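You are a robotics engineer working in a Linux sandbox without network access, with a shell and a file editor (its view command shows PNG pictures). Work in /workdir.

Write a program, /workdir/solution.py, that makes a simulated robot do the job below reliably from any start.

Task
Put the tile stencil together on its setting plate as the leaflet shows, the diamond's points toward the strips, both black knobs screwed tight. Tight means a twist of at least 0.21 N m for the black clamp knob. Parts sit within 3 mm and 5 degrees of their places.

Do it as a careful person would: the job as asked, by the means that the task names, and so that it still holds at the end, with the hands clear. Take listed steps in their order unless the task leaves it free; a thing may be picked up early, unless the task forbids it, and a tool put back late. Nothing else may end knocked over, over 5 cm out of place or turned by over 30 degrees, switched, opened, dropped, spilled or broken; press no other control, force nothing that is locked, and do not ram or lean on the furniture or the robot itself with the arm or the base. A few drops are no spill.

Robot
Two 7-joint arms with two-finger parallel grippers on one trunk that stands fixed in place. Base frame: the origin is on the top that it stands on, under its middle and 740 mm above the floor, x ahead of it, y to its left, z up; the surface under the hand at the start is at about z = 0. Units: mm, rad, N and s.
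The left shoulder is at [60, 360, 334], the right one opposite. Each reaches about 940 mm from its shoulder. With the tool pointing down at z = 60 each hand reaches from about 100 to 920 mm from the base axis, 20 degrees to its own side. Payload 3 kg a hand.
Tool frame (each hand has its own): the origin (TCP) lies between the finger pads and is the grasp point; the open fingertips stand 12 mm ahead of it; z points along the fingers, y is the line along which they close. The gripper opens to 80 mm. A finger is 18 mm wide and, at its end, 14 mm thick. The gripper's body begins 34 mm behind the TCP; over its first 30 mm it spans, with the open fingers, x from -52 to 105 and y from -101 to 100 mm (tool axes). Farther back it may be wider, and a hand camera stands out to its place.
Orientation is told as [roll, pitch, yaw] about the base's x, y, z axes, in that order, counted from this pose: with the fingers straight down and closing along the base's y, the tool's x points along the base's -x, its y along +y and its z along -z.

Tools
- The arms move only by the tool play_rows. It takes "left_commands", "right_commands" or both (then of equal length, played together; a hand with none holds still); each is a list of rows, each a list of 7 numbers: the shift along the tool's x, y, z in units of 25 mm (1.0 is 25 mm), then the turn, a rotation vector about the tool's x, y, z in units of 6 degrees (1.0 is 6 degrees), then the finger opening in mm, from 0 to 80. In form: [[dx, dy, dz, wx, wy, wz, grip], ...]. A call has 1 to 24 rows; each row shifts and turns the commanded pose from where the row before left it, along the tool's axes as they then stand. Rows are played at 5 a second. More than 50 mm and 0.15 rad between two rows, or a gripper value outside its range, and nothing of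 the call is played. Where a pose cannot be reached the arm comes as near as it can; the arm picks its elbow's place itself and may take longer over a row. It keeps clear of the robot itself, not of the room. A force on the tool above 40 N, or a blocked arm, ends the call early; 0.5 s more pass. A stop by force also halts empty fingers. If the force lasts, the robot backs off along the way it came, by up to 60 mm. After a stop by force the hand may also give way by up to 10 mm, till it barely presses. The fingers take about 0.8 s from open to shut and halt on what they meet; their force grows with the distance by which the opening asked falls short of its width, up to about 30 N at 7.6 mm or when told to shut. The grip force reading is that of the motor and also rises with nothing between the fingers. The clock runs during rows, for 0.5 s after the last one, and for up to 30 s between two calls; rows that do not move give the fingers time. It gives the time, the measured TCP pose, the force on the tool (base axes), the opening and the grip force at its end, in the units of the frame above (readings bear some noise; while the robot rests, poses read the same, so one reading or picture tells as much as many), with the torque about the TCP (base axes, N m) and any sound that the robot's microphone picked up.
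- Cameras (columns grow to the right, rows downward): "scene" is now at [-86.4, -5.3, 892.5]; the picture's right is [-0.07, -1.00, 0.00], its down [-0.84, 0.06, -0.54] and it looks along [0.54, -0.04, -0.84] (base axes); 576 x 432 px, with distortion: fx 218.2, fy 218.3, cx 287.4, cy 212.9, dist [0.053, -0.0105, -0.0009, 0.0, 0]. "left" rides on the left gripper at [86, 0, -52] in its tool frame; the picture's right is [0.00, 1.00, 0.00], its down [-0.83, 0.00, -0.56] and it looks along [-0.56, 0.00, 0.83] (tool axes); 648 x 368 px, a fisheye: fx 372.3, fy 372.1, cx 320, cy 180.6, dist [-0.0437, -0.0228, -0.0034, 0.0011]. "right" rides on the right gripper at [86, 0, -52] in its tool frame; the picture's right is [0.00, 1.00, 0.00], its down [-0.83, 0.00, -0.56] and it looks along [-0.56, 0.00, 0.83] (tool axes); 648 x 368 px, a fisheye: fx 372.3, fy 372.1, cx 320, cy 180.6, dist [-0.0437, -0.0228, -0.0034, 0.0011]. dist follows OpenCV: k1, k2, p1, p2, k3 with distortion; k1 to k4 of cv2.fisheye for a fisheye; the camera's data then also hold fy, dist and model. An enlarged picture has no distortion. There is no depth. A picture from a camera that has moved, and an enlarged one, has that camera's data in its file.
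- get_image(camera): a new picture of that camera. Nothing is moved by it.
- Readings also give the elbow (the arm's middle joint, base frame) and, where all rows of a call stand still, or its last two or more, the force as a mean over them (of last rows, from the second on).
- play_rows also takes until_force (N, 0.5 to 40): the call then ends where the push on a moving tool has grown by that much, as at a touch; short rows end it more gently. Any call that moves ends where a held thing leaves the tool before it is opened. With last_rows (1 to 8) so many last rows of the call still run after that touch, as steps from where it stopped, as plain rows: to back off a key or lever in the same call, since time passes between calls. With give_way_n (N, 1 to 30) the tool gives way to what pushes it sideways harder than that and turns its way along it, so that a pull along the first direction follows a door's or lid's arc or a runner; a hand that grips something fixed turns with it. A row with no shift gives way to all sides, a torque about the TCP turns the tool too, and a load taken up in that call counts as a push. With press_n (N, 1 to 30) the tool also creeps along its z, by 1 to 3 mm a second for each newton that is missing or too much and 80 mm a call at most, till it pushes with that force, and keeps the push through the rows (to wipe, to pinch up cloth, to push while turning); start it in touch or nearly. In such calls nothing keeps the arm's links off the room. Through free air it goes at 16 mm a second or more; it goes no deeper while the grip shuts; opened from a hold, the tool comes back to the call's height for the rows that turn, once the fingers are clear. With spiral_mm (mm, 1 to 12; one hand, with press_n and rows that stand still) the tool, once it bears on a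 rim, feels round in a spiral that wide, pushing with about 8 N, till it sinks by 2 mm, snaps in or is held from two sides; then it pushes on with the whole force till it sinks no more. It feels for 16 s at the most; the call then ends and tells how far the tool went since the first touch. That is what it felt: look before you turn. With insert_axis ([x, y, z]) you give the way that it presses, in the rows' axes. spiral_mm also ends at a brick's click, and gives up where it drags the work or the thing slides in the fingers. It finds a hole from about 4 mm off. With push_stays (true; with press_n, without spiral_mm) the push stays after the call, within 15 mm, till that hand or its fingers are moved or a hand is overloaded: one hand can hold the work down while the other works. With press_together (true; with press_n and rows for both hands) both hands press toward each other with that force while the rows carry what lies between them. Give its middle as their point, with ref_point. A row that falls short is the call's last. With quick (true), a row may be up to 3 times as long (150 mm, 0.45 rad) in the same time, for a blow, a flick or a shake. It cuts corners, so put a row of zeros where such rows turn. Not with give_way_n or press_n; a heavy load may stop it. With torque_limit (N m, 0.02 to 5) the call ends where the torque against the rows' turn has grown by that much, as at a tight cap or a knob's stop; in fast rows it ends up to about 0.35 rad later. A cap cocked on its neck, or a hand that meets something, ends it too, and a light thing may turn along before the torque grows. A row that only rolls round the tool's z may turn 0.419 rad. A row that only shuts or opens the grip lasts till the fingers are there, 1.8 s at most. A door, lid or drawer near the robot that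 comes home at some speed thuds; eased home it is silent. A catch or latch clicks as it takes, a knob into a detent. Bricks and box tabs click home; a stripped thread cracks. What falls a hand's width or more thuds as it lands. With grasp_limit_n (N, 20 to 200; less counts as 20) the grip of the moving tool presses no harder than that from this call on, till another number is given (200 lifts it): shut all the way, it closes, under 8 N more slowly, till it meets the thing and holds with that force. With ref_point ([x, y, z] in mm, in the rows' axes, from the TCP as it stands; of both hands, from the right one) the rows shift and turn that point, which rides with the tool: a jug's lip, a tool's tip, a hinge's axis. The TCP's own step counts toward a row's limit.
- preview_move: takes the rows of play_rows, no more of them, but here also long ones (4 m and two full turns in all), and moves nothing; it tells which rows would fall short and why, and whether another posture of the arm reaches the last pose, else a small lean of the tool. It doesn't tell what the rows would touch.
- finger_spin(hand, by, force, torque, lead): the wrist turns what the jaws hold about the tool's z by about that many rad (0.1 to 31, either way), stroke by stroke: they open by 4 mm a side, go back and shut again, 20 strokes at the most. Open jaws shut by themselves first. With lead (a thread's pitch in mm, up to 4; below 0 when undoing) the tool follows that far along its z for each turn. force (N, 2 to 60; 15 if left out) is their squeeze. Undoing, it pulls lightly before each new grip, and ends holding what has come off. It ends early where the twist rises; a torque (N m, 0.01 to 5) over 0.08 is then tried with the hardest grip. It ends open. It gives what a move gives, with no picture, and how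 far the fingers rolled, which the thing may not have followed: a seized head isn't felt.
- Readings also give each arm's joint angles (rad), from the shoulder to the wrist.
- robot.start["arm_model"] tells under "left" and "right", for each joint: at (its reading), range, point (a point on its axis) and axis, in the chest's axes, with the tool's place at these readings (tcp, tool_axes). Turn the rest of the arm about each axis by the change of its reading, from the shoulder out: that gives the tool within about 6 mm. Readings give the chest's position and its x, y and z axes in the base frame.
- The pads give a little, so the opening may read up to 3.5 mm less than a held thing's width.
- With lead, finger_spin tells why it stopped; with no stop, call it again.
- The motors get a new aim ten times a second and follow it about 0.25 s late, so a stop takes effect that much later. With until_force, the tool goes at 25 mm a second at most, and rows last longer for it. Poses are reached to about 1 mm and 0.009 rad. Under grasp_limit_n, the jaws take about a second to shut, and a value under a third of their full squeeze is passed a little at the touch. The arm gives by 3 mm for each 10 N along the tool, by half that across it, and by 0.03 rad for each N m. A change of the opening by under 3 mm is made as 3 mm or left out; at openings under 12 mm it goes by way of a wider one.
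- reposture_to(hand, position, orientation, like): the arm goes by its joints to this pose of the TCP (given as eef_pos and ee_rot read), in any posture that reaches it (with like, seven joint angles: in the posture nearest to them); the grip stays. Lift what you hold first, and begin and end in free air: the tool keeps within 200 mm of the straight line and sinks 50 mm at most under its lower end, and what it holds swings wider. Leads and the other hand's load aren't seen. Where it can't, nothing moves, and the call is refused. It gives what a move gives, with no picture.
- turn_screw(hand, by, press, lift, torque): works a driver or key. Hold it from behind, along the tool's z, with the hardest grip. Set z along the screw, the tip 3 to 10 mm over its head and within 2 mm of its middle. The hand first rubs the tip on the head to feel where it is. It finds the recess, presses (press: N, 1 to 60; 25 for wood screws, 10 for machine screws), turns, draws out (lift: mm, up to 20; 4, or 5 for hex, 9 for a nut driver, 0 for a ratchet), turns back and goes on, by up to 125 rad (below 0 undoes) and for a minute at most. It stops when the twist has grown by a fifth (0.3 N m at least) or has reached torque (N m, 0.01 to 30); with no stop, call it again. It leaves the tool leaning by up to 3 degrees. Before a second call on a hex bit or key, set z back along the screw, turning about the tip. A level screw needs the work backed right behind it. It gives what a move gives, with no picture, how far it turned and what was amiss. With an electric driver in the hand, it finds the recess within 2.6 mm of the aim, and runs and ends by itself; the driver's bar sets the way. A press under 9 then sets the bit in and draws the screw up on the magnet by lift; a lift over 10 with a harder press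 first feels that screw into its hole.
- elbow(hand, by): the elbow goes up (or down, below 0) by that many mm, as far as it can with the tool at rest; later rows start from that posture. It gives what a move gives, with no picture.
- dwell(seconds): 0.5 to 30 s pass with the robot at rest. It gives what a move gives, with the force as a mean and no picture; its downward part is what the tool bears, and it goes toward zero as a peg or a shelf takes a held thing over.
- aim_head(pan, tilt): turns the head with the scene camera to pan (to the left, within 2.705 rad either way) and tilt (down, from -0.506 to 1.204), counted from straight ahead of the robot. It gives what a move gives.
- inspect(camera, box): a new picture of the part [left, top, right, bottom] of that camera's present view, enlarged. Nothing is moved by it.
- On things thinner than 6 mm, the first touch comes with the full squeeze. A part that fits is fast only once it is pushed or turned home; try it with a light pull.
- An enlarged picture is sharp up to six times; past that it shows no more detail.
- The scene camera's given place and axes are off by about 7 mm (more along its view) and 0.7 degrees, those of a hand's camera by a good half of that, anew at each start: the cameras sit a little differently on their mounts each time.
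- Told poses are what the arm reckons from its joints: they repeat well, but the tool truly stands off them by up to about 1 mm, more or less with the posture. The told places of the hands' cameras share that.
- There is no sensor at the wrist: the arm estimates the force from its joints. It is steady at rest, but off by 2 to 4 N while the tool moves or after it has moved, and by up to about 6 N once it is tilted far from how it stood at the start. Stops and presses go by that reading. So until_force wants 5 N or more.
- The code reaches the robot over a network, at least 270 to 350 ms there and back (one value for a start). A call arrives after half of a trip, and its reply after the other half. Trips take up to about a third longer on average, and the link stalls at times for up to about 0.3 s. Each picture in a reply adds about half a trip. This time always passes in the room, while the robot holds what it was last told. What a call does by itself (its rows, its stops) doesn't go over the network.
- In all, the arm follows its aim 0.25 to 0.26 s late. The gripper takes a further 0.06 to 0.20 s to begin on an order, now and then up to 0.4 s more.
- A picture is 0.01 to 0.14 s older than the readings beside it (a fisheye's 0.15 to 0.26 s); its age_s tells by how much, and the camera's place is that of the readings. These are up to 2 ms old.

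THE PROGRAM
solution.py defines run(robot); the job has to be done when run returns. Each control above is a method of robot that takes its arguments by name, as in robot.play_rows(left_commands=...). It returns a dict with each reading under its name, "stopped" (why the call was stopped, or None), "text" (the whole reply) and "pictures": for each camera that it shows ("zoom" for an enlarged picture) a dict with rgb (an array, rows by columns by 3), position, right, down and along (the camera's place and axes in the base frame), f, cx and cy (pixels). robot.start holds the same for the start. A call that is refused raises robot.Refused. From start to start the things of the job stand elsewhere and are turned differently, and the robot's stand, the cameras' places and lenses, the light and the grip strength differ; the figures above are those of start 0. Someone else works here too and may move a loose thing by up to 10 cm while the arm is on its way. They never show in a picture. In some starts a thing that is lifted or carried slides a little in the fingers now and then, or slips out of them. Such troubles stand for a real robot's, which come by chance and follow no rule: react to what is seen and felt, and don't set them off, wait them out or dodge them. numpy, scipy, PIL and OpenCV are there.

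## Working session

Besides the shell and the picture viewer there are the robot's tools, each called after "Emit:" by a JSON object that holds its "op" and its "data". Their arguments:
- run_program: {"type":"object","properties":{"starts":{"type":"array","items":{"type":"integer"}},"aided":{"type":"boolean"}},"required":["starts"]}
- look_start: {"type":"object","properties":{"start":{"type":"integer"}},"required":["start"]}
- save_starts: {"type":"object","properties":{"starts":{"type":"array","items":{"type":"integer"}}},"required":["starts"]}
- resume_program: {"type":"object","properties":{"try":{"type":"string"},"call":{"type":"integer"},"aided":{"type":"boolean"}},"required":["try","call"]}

Start 0 reads:
clock: 0.0
left_eef_pos: [475.3, 346.8, 296.4]
left_ee_rot: [0.0, 0.0, 0.0]
left_ft_force: [0.0, 0.0, 0.0]
left_moment: [0.0, 0.0, 0.0]
left_opening: 80.0
left_grasp_force: 0.1
left_joint angles: [0.002, -0.356, 0.028, 2.546, 0.012, 0.953, 0.023]
left_elbow: [27.1, 358.0, 659.0]
right_eef_pos: [637.9, -175.1, 323.4]
right_ee_rot: [0.0, 0.0, 0.0]
right_ft_force: [0.0, 0.0, 0.0]
right_moment: [0.0, 0.0, 0.0]
right_opening: 80.0
right_grasp_force: 0.1
right_joint angles: [0.211, 0.185, 0.105, 1.854, -0.021, 1.105, 0.325]
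right_elbow: [194.1, -321.9, 630.1]
chest position: [-0.1, 0.0, 333.9]
chest axes: [[1.0, 0.0, 0.0], [0.0, 1.0, 0.0], [0.0, 0.0, 1.0]]
head pan, tilt: [-0.072, 1.005]
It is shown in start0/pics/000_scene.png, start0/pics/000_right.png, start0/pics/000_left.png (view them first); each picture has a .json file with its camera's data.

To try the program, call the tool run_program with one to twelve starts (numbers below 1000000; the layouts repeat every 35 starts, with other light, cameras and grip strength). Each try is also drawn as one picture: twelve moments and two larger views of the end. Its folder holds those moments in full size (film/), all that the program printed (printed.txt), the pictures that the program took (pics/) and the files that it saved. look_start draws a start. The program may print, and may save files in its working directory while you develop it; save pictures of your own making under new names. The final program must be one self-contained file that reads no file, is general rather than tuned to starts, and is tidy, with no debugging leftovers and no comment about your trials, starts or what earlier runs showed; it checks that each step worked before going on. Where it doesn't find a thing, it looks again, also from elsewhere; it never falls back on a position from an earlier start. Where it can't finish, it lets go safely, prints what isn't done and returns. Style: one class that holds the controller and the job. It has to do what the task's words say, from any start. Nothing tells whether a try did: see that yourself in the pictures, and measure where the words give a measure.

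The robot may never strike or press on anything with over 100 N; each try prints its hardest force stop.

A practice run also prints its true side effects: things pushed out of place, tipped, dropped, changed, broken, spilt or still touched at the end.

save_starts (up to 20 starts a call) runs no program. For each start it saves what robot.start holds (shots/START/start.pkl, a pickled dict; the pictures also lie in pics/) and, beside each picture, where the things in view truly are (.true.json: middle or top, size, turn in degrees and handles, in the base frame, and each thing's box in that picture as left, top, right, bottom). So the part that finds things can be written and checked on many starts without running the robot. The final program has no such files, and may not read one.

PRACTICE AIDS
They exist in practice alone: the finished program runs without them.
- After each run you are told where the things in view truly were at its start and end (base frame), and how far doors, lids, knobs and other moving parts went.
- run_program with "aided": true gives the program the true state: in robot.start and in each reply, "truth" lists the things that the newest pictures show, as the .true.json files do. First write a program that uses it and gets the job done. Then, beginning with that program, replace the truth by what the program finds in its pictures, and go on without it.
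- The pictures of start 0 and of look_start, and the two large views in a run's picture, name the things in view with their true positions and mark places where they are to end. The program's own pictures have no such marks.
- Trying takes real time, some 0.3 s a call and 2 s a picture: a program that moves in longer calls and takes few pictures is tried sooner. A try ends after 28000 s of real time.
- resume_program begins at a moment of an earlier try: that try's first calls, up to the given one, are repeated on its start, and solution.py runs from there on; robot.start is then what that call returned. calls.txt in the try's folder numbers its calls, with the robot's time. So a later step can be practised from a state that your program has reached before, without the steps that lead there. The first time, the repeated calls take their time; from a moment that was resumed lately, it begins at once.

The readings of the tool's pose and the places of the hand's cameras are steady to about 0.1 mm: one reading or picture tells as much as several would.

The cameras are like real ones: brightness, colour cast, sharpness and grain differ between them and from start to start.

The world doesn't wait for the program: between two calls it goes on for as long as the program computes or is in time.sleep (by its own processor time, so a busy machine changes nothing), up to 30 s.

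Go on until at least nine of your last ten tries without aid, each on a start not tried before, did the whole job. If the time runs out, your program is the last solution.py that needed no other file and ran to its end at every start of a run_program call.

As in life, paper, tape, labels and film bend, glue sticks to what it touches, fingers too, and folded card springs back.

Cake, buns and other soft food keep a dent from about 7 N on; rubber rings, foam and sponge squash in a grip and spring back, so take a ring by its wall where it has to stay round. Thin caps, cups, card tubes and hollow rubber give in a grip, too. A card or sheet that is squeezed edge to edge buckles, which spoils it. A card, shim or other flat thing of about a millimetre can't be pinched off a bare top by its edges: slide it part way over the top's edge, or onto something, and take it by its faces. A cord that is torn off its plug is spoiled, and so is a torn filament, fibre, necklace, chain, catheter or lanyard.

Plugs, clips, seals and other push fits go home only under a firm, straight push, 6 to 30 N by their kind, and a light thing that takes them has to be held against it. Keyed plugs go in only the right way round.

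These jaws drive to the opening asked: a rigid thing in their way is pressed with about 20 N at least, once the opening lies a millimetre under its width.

```bash
cd /workdir; ls -laR . | head -50; cat start0/pics/*.json; nproc; free -g; python3 -c "import sys,cv2,numpy,scipy;print(sys.version,cv2.__version__,numpy.__version__,scipy.__version__)"
```

```text
.:
total 16
drwxr-xr-x  4 agent agent 4096 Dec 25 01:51 .
drwxr-xr-x 22 root  root  4096 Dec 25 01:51 ..
drwxr-xr-x  2 agent agent 4096 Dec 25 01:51 pics
drwxr-xr-x  3 agent agent 4096 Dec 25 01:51 start0

./pics:
total 8
drwxr-xr-x 2 agent agent 4096 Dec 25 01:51 .
drwxr-xr-x 4 agent agent 4096 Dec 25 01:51 ..

./start0:
total 12
drwxr-xr-x 3 agent agent 4096 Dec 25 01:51 .
drwxr-xr-x 4 agent agent 4096 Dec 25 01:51 ..
drwxr-xr-x 2 agent agent 4096 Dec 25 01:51 pics

./start0/pics:
total 1076
drwxr-xr-x 2 agent agent   4096 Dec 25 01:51 .
drwxr-xr-x 3 agent agent   4096 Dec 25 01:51 ..
-rw-r--r-- 1 agent agent    265 Jan  1  1970 000_left.json
-rw-r--r-- 1 agent agent 342367 Jan  1  1970 000_left.png
-rw-r--r-- 1 agent agent    260 Jan  1  1970 000_right.json
-rw-r--r-- 1 agent agent 342314 Jan  1  1970 000_right.png
-rw-r--r-- 1 agent agent    268 Jan  1  1970 000_scene.json
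-rw-r--r-- 1 agent agent 391847 Jan  1  1970 000_scene.png
{"position": [388.4, 346.4, 348.1], "right": [0.0, 1.0, 0.0004], "down": [0.827, -0.0003, 0.5621], "along": [0.5621, 0.0003, -0.827], "f": 372.3, "cx": 320.0, "cy": 180.6, "fy": 372.1, "dist": [-0.0437, -0.0228, -0.0034, 0.0011], "model": "fisheye", "age_s": 0.199}{"position": [551.4, -174.9, 375.5], "right": [0.0, 1.0, 0.0], "down": [0.8267, -0.0, 0.5626], "along": [0.5626, -0.0, -0.8267], "f": 372.3, "cx": 320.0, "cy": 180.6, "fy": 372.1, "dist": [-0.0437, -0.0228, -0.0034, 0.0011], "model": "fisheye", "age_s": 0.241}{"position": [-86.4, -5.3, 892.5], "right": [-0.0723, -0.9974, 0.0], "down": [-0.8417, 0.061, -0.5364], "along": [0.535, -0.0388, -0.8439], "f": 218.2, "cx": 287.4, "cy": 212.9, "fy": 218.3, "dist": [0.053, -0.0105, -0.0009, 0.0, 0], "model": "radial", "age_s": 0.024}2
               total        used        free      shared  buff/cache   available
Mem:               3           0           3           0           0           3
Swap:              0           0           0
3.13.15 (main, Aug  5 2026, 12:25:43) [GCC 15.3.0] 4.12.0 2.3.5 1.16.1
```

View /workdir/start0/pics/000_scene.png

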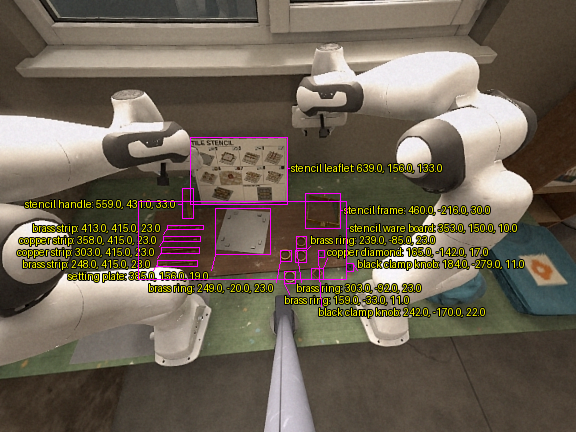

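View /workdir/start0/pics/000_right.png

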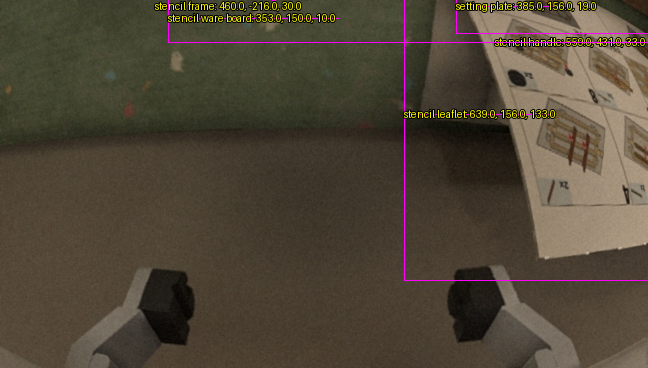

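View /workdir/start0/pics/000_left.png

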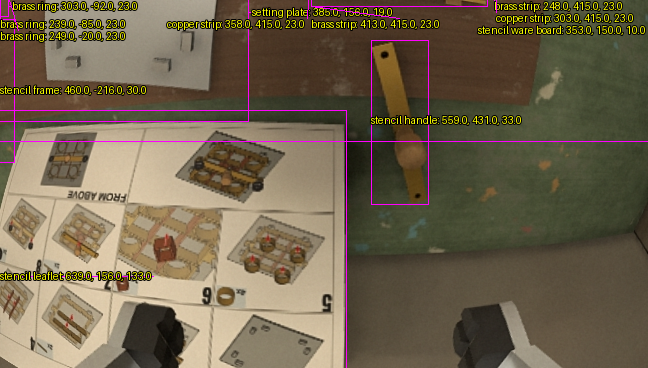

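```bash
cd /workdir; cat > solution.py <<'EOF'
import numpy as np, pickle
from PIL import Image
def run(robot):
    s = robot.start
    for k,v in s.items():
        if k not in ('pictures',): print(k, ':', v)
    for i,box in enumerate([[185,130,295,212],[185,135,245,180],[235,135,295,180],[185,165,245,210],[235,165,295,210],[205,200,285,260],[270,185,360,295],[140,180,230,280]]):
        r = robot.inspect(camera='scene', box=box)
        p = r['pictures']['zoom']
        print({k:(v if k!='rgb' else v.shape) for k,v in p.items()})
        print(r['text'])
    print(r.keys())
EOF
```

```text
(no output)
```

Emit:
{"op": "run_program", "data": {"starts": [0], "aided": true}}

```text
start 0: the program ran to its end; ended at 4 s after 8 calls; force stops 0; side effects: none; picture: runs/001_start0/film.png
truly, at the start (base frame, mm): setting plate middle [385.0, 156.0, 19.0], turned -10.0 degrees; stencil frame middle [460.0, -216.0, 30.0], turned -12.0 degrees; brass strip middle [248.0, 415.0, 23.0], turned -90.0 degrees; copper strip middle [303.0, 415.0, 23.0], turned -90.0 degrees; brass strip middle [413.0, 415.0, 23.0], turned -90.0 degrees; copper strip middle [358.0, 415.0, 23.0], turned -90.0 degrees; brass ring middle [239.0, -85.0, 23.0], turned -23.0 degrees; brass ring middle [303.0, -92.0, 23.0], turned -90.0 degrees; brass ring middle [249.0, -20.0, 23.0], turned -94.0 degrees; brass ring middle [159.0, -33.0, 11.0], turned 54.0 degrees; copper diamond middle [165.0, -142.0, 17.0], turned 44.0 degrees; stencil handle middle [559.0, 431.0, 33.0], turned 18.0 degrees; black clamp knob middle [184.0, -279.0, 11.0], turned -112.0 degrees; black clamp knob middle [242.0, -170.0, 22.0], turned -172.0 degrees; stencil leaflet middle [639.0,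 156.0, 133.0], turned -92.0 degrees; stencil ware board middle [353.0, 150.0, 10.0], turned -90.0 degrees
truly, at the end (base frame, mm): setting plate middle [385.0, 156.0, 19.0], turned -10.0 degrees; stencil frame middle [460.0, -216.0, 30.0], turned -12.0 degrees; brass strip middle [248.0, 415.0, 23.0], turned -90.0 degrees; copper strip middle [303.0, 415.0, 23.0], turned -90.0 degrees; brass strip middle [413.0, 415.0, 23.0], turned -90.0 degrees; copper strip middle [358.0, 415.0, 23.0], turned -90.0 degrees; brass ring middle [239.0, -85.0, 23.0], turned -23.0 degrees; brass ring middle [303.0, -92.0, 23.0], turned -90.0 degrees; brass ring middle [249.0, -20.0, 23.0], turned -94.0 degrees; brass ring middle [159.0, -33.0, 11.0], turned 54.0 degrees; copper diamond middle [165.0, -142.0, 17.0], turned 44.0 degrees; stencil handle middle [559.0, 431.0, 33.0], turned 18.0 degrees; black clamp knob middle [184.0, -279.0, 11.0], turned -112.0 degrees; black clamp knob middle [242.0, -170.0, 22.0], turned -172.0 degrees; stencil leaflet middle [639.0, 156.0, 133.0], turned -92.0 degrees; stencil ware board middle [353.0, 150.0, 10.0], turned -90.0 degrees
}
{'position': array([-86.4,  -5.3, 892.5]), 'right': array([-0.0723, -0.9974,  0.    ]), 'down': array([-0.8417,  0.061 , -0.5364]), 'along': array([ 0.535 , -0.0388, -0.8439]), 'f': 1153.7, 'cx': 535.6, 'cy': 437.0, 'age_s': 0.048, 'rgb': (435, 576, 3)}
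5.29 times; it has an f, cx and cy of its own
{'position': array([-86.4,  -5.3, 892.5]), 'right': array([-0.0723, -0.9974,  0.    ]), 'down': array([-0.8417,  0.061 , -0.5364]), 'along': array([ 0.535 , -0.0388, -0.8439]), 'f': 2123.8, 'cx': 984.6, 'cy': 750.7, 'age_s': 0.045, 'rgb': (435, 576, 3)}
9.73 times; it has an f, cx and cy of its own
{'position': array([-86.4,  -5.3, 892.5]), 'right': array([-0.0723, -0.9974,  0.    ]), 'down': array([-0.8417,  0.061 , -0.5364]), 'along': array([ 0.535 , -0.0388, -0.8439]), 'f': 2101.8, 'cx': 502.5, 'cy': 747.4, 'age_s': 0.033, 'rgb': (435, 576, 3)}
9.63 times; it has an f, cx and cy of its own
{'position': array([-86.4,  -5.3, 892.5]), 'right': array([-0.0723, -0.9974,  0.    ]), 'down': array([-0.8417,  0.061 , -0.5364]), 'along': array([ 0.535 , -0.0388, -0.8439]), 'f': 2116.4, 'cx': 984.1, 'cy': 462.2, 'age_s': 0.044, 'rgb': (435, 576, 3)}
9.70 times; it has an f, cx and cy of its own
{'position': array([-86.4,  -5.3, 892.5]), 'right': array([-0.0723, -0.9974,  0.    ]), 'down': array([-0.8417,  0.061 , -0.5364]), 'along': array([ 0.535 , -0.0388, -0.8439]), 'f': 2099.0, 'cx': 502.6, 'cy': 461.0, 'age_s': 0.032, 'rgb': (435, 576, 3)}
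9.62 times; it has an f, cx and cy of its own
{'position': array([-86.4,  -5.3, 892.5]), 'right': array([-0.0723, -0.9974,  0.    ]), 'down': array([-0.8417,  0.061 , -0.5364]), 'along': array([ 0.535 , -0.0388, -0.8439]), 'f': 1583.0, 'cx': 593.4, 'cy': 94.0, 'age_s': 0.026, 'rgb': (435, 576, 3)}
7.25 times; it has an f, cx and cy of its own
{'position': array([-86.4,  -5.3, 892.5]), 'right': array([-0.0723, -0.9974,  0.    ]), 'down': array([-0.8417,  0.061 , -0.5364]), 'along': array([ 0.535 , -0.0388, -0.8439]), 'f': 867.9, 'cx': 179.0, 'cy': 110.6, 'age_s': 0.037, 'rgb': (435, 576, 3)}
3.98 times; it has an f, cx and cy of its own
{'position': array([-86.4,  -5.3, 892.5]), 'right': array([-0.0723, -0.9974,  0.    ]), 'down': array([-0.8417,  0.061 , -0.5364]), 'along': array([ 0.535 , -0.0388, -0.8439]), 'f': 956.3, 'cx': 728.9, 'cy': 143.3, 'age_s': 0.048, 'rgb': (435, 576, 3)}
4.38 times; it has an f, cx and cy of its own
dict_keys(['stopped', 'text', '4.38 times; it has an f, cx and cy of its own', 'truth', 'pictures'])
```

Emit:
{"op": "save_starts", "data": {"starts": [0,1,2,3,4,5,6,7,8,9,10,11,12,13,14,15,16,17,18,19]}}

```text
shots/0: start.pkl, pics/000_scene.true.json, pics/000_right.true.json, pics/000_left.true.json
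shots/1: start.pkl, pics/000_scene.true.json, pics/000_right.true.json, pics/000_left.true.json
shots/2: start.pkl, pics/000_scene.true.json, pics/000_right.true.json, pics/000_left.true.json
shots/3: start.pkl, pics/000_scene.true.json, pics/000_right.true.json, pics/000_left.true.json
shots/4: start.pkl, pics/000_scene.true.json, pics/000_right.true.json, pics/000_left.true.json
shots/5: start.pkl, pics/000_scene.true.json, pics/000_right.true.json, pics/000_left.true.json
shots/6: start.pkl, pics/000_scene.true.json, pics/000_right.true.json, pics/000_left.true.json
shots/7: start.pkl, pics/000_scene.true.json, pics/000_right.true.json, pics/000_left.true.json
shots/8: start.pkl, pics/000_scene.true.json, pics/000_right.true.json, pics/000_left.true.json
shots/9: start.pkl, pics/000_scene.true.json, pics/000_right.true.json, pics/000_left.true.json
shots/10: start.pkl, pics/000_scene.true.json, pics/000_right.true.json, pics/000_left.true.json
shots/11: start.pkl, pics/000_scene.true.json, pics/000_right.true.json, pics/000_left.true.json
shots/12: start.pkl, pics/000_scene.true.json, pics/000_right.true.json, pics/000_left.true.json
shots/13: start.pkl, pics/000_scene.true.json, pics/000_right.true.json, pics/000_left.true.json
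shots/14: start.pkl, pics/000_scene.true.json, pics/000_right.true.json, pics/000_left.true.json
shots/15: start.pkl, pics/000_scene.true.json, pics/000_right.true.json, pics/000_left.true.json
shots/16: start.pkl, pics/000_scene.true.json, pics/000_right.true.json, pics/000_left.true.json
shots/17: start.pkl, pics/000_scene.true.json, pics/000_right.true.json, pics/000_left.true.json
shots/18: start.pkl, pics/000_scene.true.json, pics/000_right.true.json, pics/000_left.true.json
shots/19: start.pkl, pics/000_scene.true.json, pics/000_right.true.json, pics/000_left.true.json
```

```bash
cd /workdir; ls -R runs/001_start0 | head -60; cat runs/001_start0/printed.txt | cut -c1-3500 | head -40; cat shots/0/pics/000_scene.true.json
```

```text
runs/001_start0:
calls.txt
film
film.png
pics
printed.txt
solution.py

runs/001_start0/film:
00_0s.png
01_0s.png
02_0s.png
03_0s.png
04_0s.png
05_0s.png
06_4s.png
07_4s.png
08_4s.png
09_4s.png
10_4s.png
11_4s.png

runs/001_start0/pics:
000_left.json
000_left.png
000_right.json
000_right.png
000_scene.json
000_scene.png
001_zoom.json
001_zoom.png
002_zoom.json
002_zoom.png
003_zoom.json
003_zoom.png
004_zoom.json
004_zoom.png
005_zoom.json
005_zoom.png
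006_zoom.json
006_zoom.png
007_zoom.json
007_zoom.png
008_zoom.json
008_zoom.png
stopped : None
text : clock: 0.0
left_eef_pos: [475.3, 346.8, 296.4]
left_ee_rot: [0.0, 0.0, 0.0]
left_ft_force: [0.0, 0.0, 0.0]
left_moment: [0.0, 0.0, 0.0]
left_opening: 80.0
left_grasp_force: 0.1
left_joint angles: [0.002, -0.356, 0.028, 2.546, 0.012, 0.953, 0.023]
left_elbow: [27.1, 358.0, 659.0]
right_eef_pos: [637.9, -175.1, 323.4]
right_ee_rot: [0.0, 0.0, 0.0]
right_ft_force: [0.0, 0.0, 0.0]
right_moment: [0.0, 0.0, 0.0]
right_opening: 80.0
right_grasp_force: 0.1
right_joint angles: [0.211, 0.185, 0.105, 1.854, -0.021, 1.105, 0.325]
right_elbow: [194.1, -321.9, 630.1]
chest position: [-0.1, 0.0, 333.9]
chest axes: [[1.0, 0.0, 0.0], [0.0, 1.0, 0.0], [0.0, 0.0, 1.0]]
head pan, tilt: [-0.072, 1.005]
clock : 0.0
left_eef_pos : [475.3, 346.8, 296.4]
left_ee_rot : [0.0, 0.0, 0.0]
left_ft_force : [0.0, 0.0, 0.0]
left_moment : [0.0, 0.0, 0.0]
left_opening : 80.0
left_grasp_force : 0.1
left_joint angles : [0.002, -0.356, 0.028, 2.546, 0.012, 0.953, 0.023]
left_elbow : [27.1, 358.0, 659.0]
right_eef_pos : [637.9, -175.1, 323.4]
right_ee_rot : [0.0, 0.0, 0.0]
right_ft_force : [0.0, 0.0, 0.0]
right_moment : [0.0, 0.0, 0.0]
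right_opening : 80.0
right_grasp_force : 0.1
right_joint angles : [0.211, 0.185, 0.105, 1.854, -0.021, 1.105, 0.325]
right_elbow : [194.1, -321.9, 630.1]
chest position : [-0.1, 0.0, 333.9]
chest axes : [[1.0, 0.0, 0.0], [0.0, 1.0, 0.0], [0.0, 0.0, 1.0]]
{"time_s": 0.0, "things": [{"name": "setting plate", "centre": [385.0, 156.0, 19.0], "size": [210.0, 210.0, 14.0], "yaw": -10.0, "tilt": 0, "foot_top_z": [12.0, 26.0], "box": [215, 208, 270, 254]}, {"name": "stencil frame", "centre": [460.0, -216.0, 30.0], "size": [196.0, 150.0, 38.0], "yaw": -12.0, "tilt": 6, "foot_top_z": [-2.0, 62.0], "box": [305, 193, 340, 228]}, {"name": "brass strip", "centre": [248.0, 415.0, 23.0], "size": [150.0, 3.0, 22.0], "yaw": -90.0, "tilt": 0, "foot_top_z": [12.0, 34.0], "box": [157, 260, 197, 266]}, {"name": "copper strip", "centre": [303.0, 415.0, 23.0], "size": [150.0, 3.0, 22.0], "yaw": -90.0, "tilt": 0, "foot_top_z": [12.0, 34.0], "box": [161, 247, 199, 253]}, {"name": "brass strip", "centre": [413.0, 415.0, 23.0], "size": [150.0, 3.0, 22.0], "yaw": -90.0, "tilt": 0, "foot_top_z": [12.0, 34.0], "box": [167, 225, 203, 229]}, {"name": "copper strip", "centre": [358.0, 415.0, 23.0], "size": [150.0, 3.0, 22.0], "yaw": -90.0, "tilt": 0, "foot_top_z": [12.0, 34.0], "box": [163, 236, 200, 241]}, {"name": "brass ring", "centre": [239.0, -85.0, 23.0], "size": [44.0, 44.0, 22.0], "yaw": -23.0, "tilt": 0, "foot_top_z": [12.0, 34.0], "box": [295, 250, 306, 262]}, {"name": "brass ring", "centre": [303.0, -92.0, 23.0], "size": [44.0, 44.0, 22.0], "yaw": -90.0, "tilt": 0, "foot_top_z": [12.0, 34.0], "box": [296, 236, 306, 248]}, {"name": "brass ring", "centre": [249.0, -20.0, 23.0], "size": [44.0, 44.0, 22.0], "yaw": -94.0, "tilt": 0, "foot_top_z": [12.0, 34.0], "box": [280, 250, 291, 261]}, {"name":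 "brass ring", "centre": [159.0, -33.0, 11.0], "size": [44.0, 44.0, 22.0], "yaw": 54.0, "tilt": 0, "foot_top_z": [0.0, 22.0], "box": [284, 271, 295, 283]}, {"name": "copper diamond", "centre": [165.0, -142.0, 17.0], "size": [31.0, 31.0, 22.0], "yaw": 44.0, "tilt": 17, "foot_top_z": [0.0, 34.0], "box": [311, 268, 323, 279]}, {"name": "stencil handle", "centre": [559.0, 431.0, 33.0], "size": [196.0, 28.0, 50.0], "yaw": 18.0, "tilt": 5, "foot_top_z": [0.0, 67.0], "box": [182, 188, 193, 218]}, {"name": "black clamp knob", "centre": [184.0, -279.0, 11.0], "size": [28.0, 28.0, 19.0], "yaw": -112.0, "tilt": 15, "foot_top_z": [-3.0, 25.0], "box": [346, 263, 353, 271]}, {"name": "black clamp knob", "centre": [242.0, -170.0, 22.0], "size": [28.0, 28.0, 19.0], "yaw": -172.0, "tilt": 0, "foot_top_z": [12.0, 31.0], "box": [318, 250, 324, 257]}, {"name": "stencil leaflet", "centre": [639.0, 156.0, 133.0], "size": [420.0, 193.0, 265.0], "yaw": -92.0, "tilt": 0, "foot_top_z": [0.0, 265.0], "box": [190, 137, 287, 204]}, {"name": "stencil ware board", "centre": [353.0, 150.0, 10.0], "size": [840.0, 330.0, 19.0], "yaw": -90.0, "tilt": 0, "foot_top_z": [0.0, 19.0], "box": [138, 201, 346, 279]}]}
```

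View /workdir/runs/001_start0/film.png

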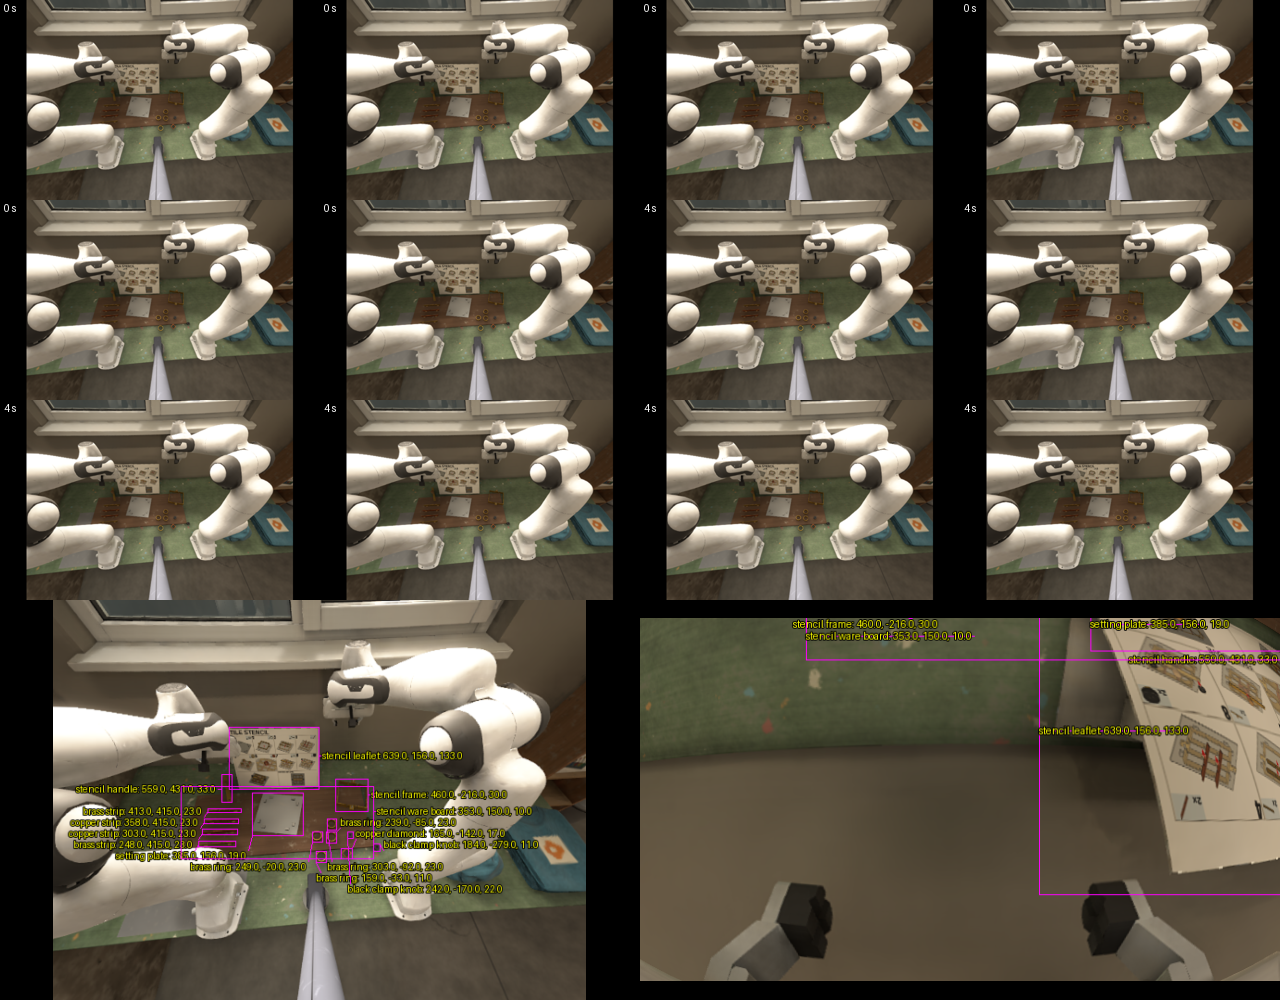

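```bash
cd /workdir; mkdir -p v; cat > mont.py <<'EOF'
import sys,cv2,numpy as np
def mont(files,out,cols=2,scale=1.0):
    ims=[cv2.imread(f) if isinstance(f,str) else f for f in files]
    ims=[cv2.resize(i,None,fx=scale,fy=scale,interpolation=cv2.INTER_CUBIC if scale>1 else cv2.INTER_AREA) for i in ims]
    h=max(i.shape[0] for i in ims);w=max(i.shape[1] for i in ims)
    rows=(len(ims)+cols-1)//cols
    M=np.zeros((rows*h,cols*w,3),np.uint8)
    for k,i in enumerate(ims):
        M[k//cols*h:k//cols*h+i.shape[0],k%cols*w:k%cols*w+i.shape[1]]=i
    cv2.imwrite(out,M)
if __name__=='__main__':
    mont(sys.argv[4:],sys.argv[1],int(sys.argv[2]),float(sys.argv[3]))
EOF
python3 mont.py v/a.png 2 1.3 runs/001_start0/pics/00{2,3,4,5}_zoom.png; python3 mont.py v/b.png 2 1.3 runs/001_start0/pics/00{1,6,7,8}_zoom.png
```

```text
(no output)
```

View /workdir/v/a.png

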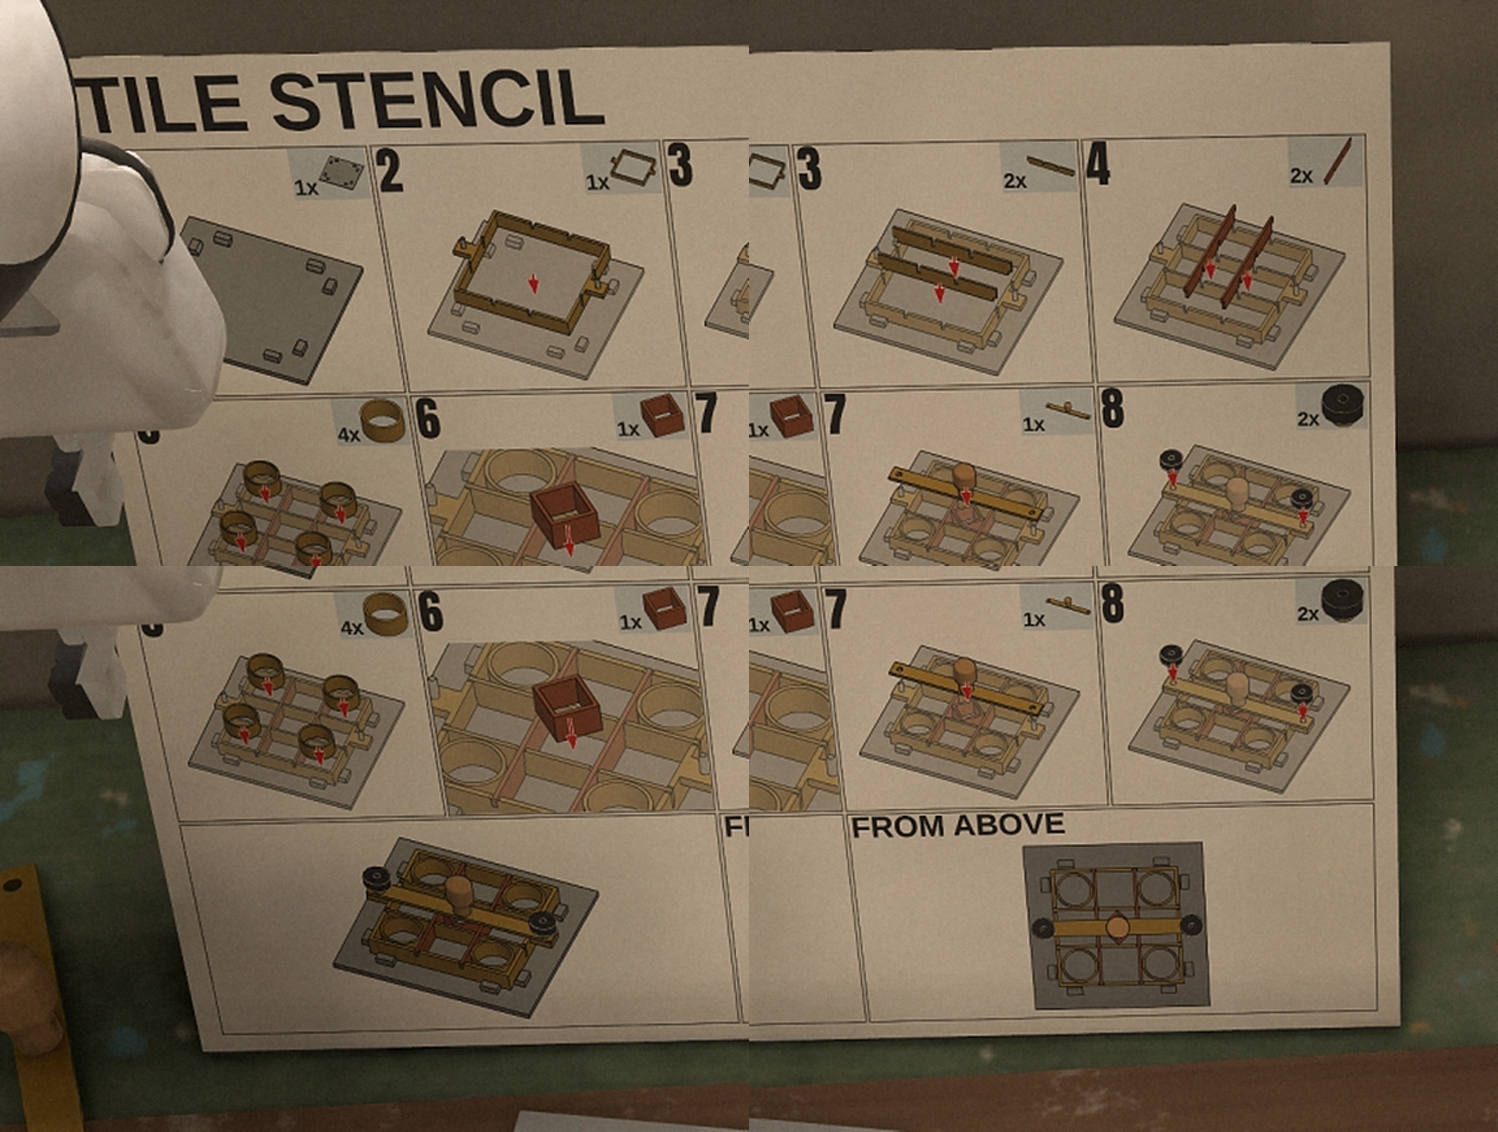

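View /workdir/v/b.png

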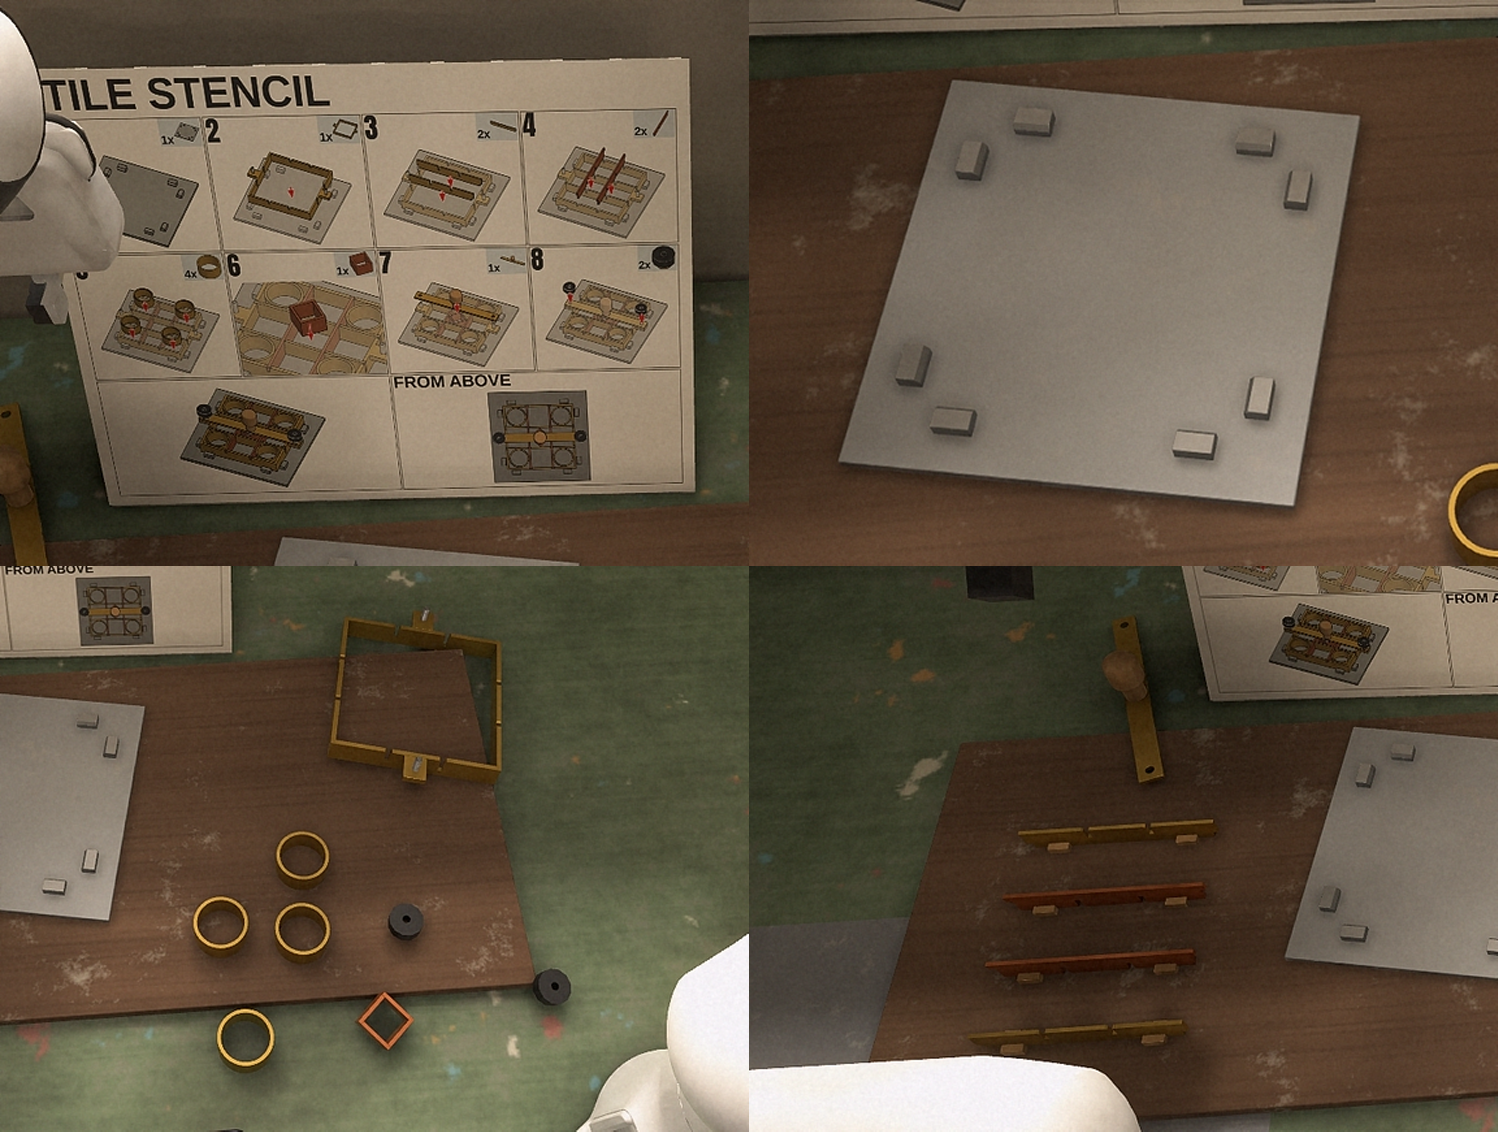

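Emit:
{"op": "save_starts", "data": {"starts": [20,21,22,23,24]}}

```text
shots/20: start.pkl, pics/000_scene.true.json, pics/000_right.true.json, pics/000_left.true.json
shots/21: start.pkl, pics/000_scene.true.json, pics/000_right.true.json, pics/000_left.true.json
shots/22: start.pkl, pics/000_scene.true.json, pics/000_right.true.json, pics/000_left.true.json
shots/23: start.pkl, pics/000_scene.true.json, pics/000_right.true.json, pics/000_left.true.json
shots/24: start.pkl, pics/000_scene.true.json, pics/000_right.true.json, pics/000_left.true.json
```

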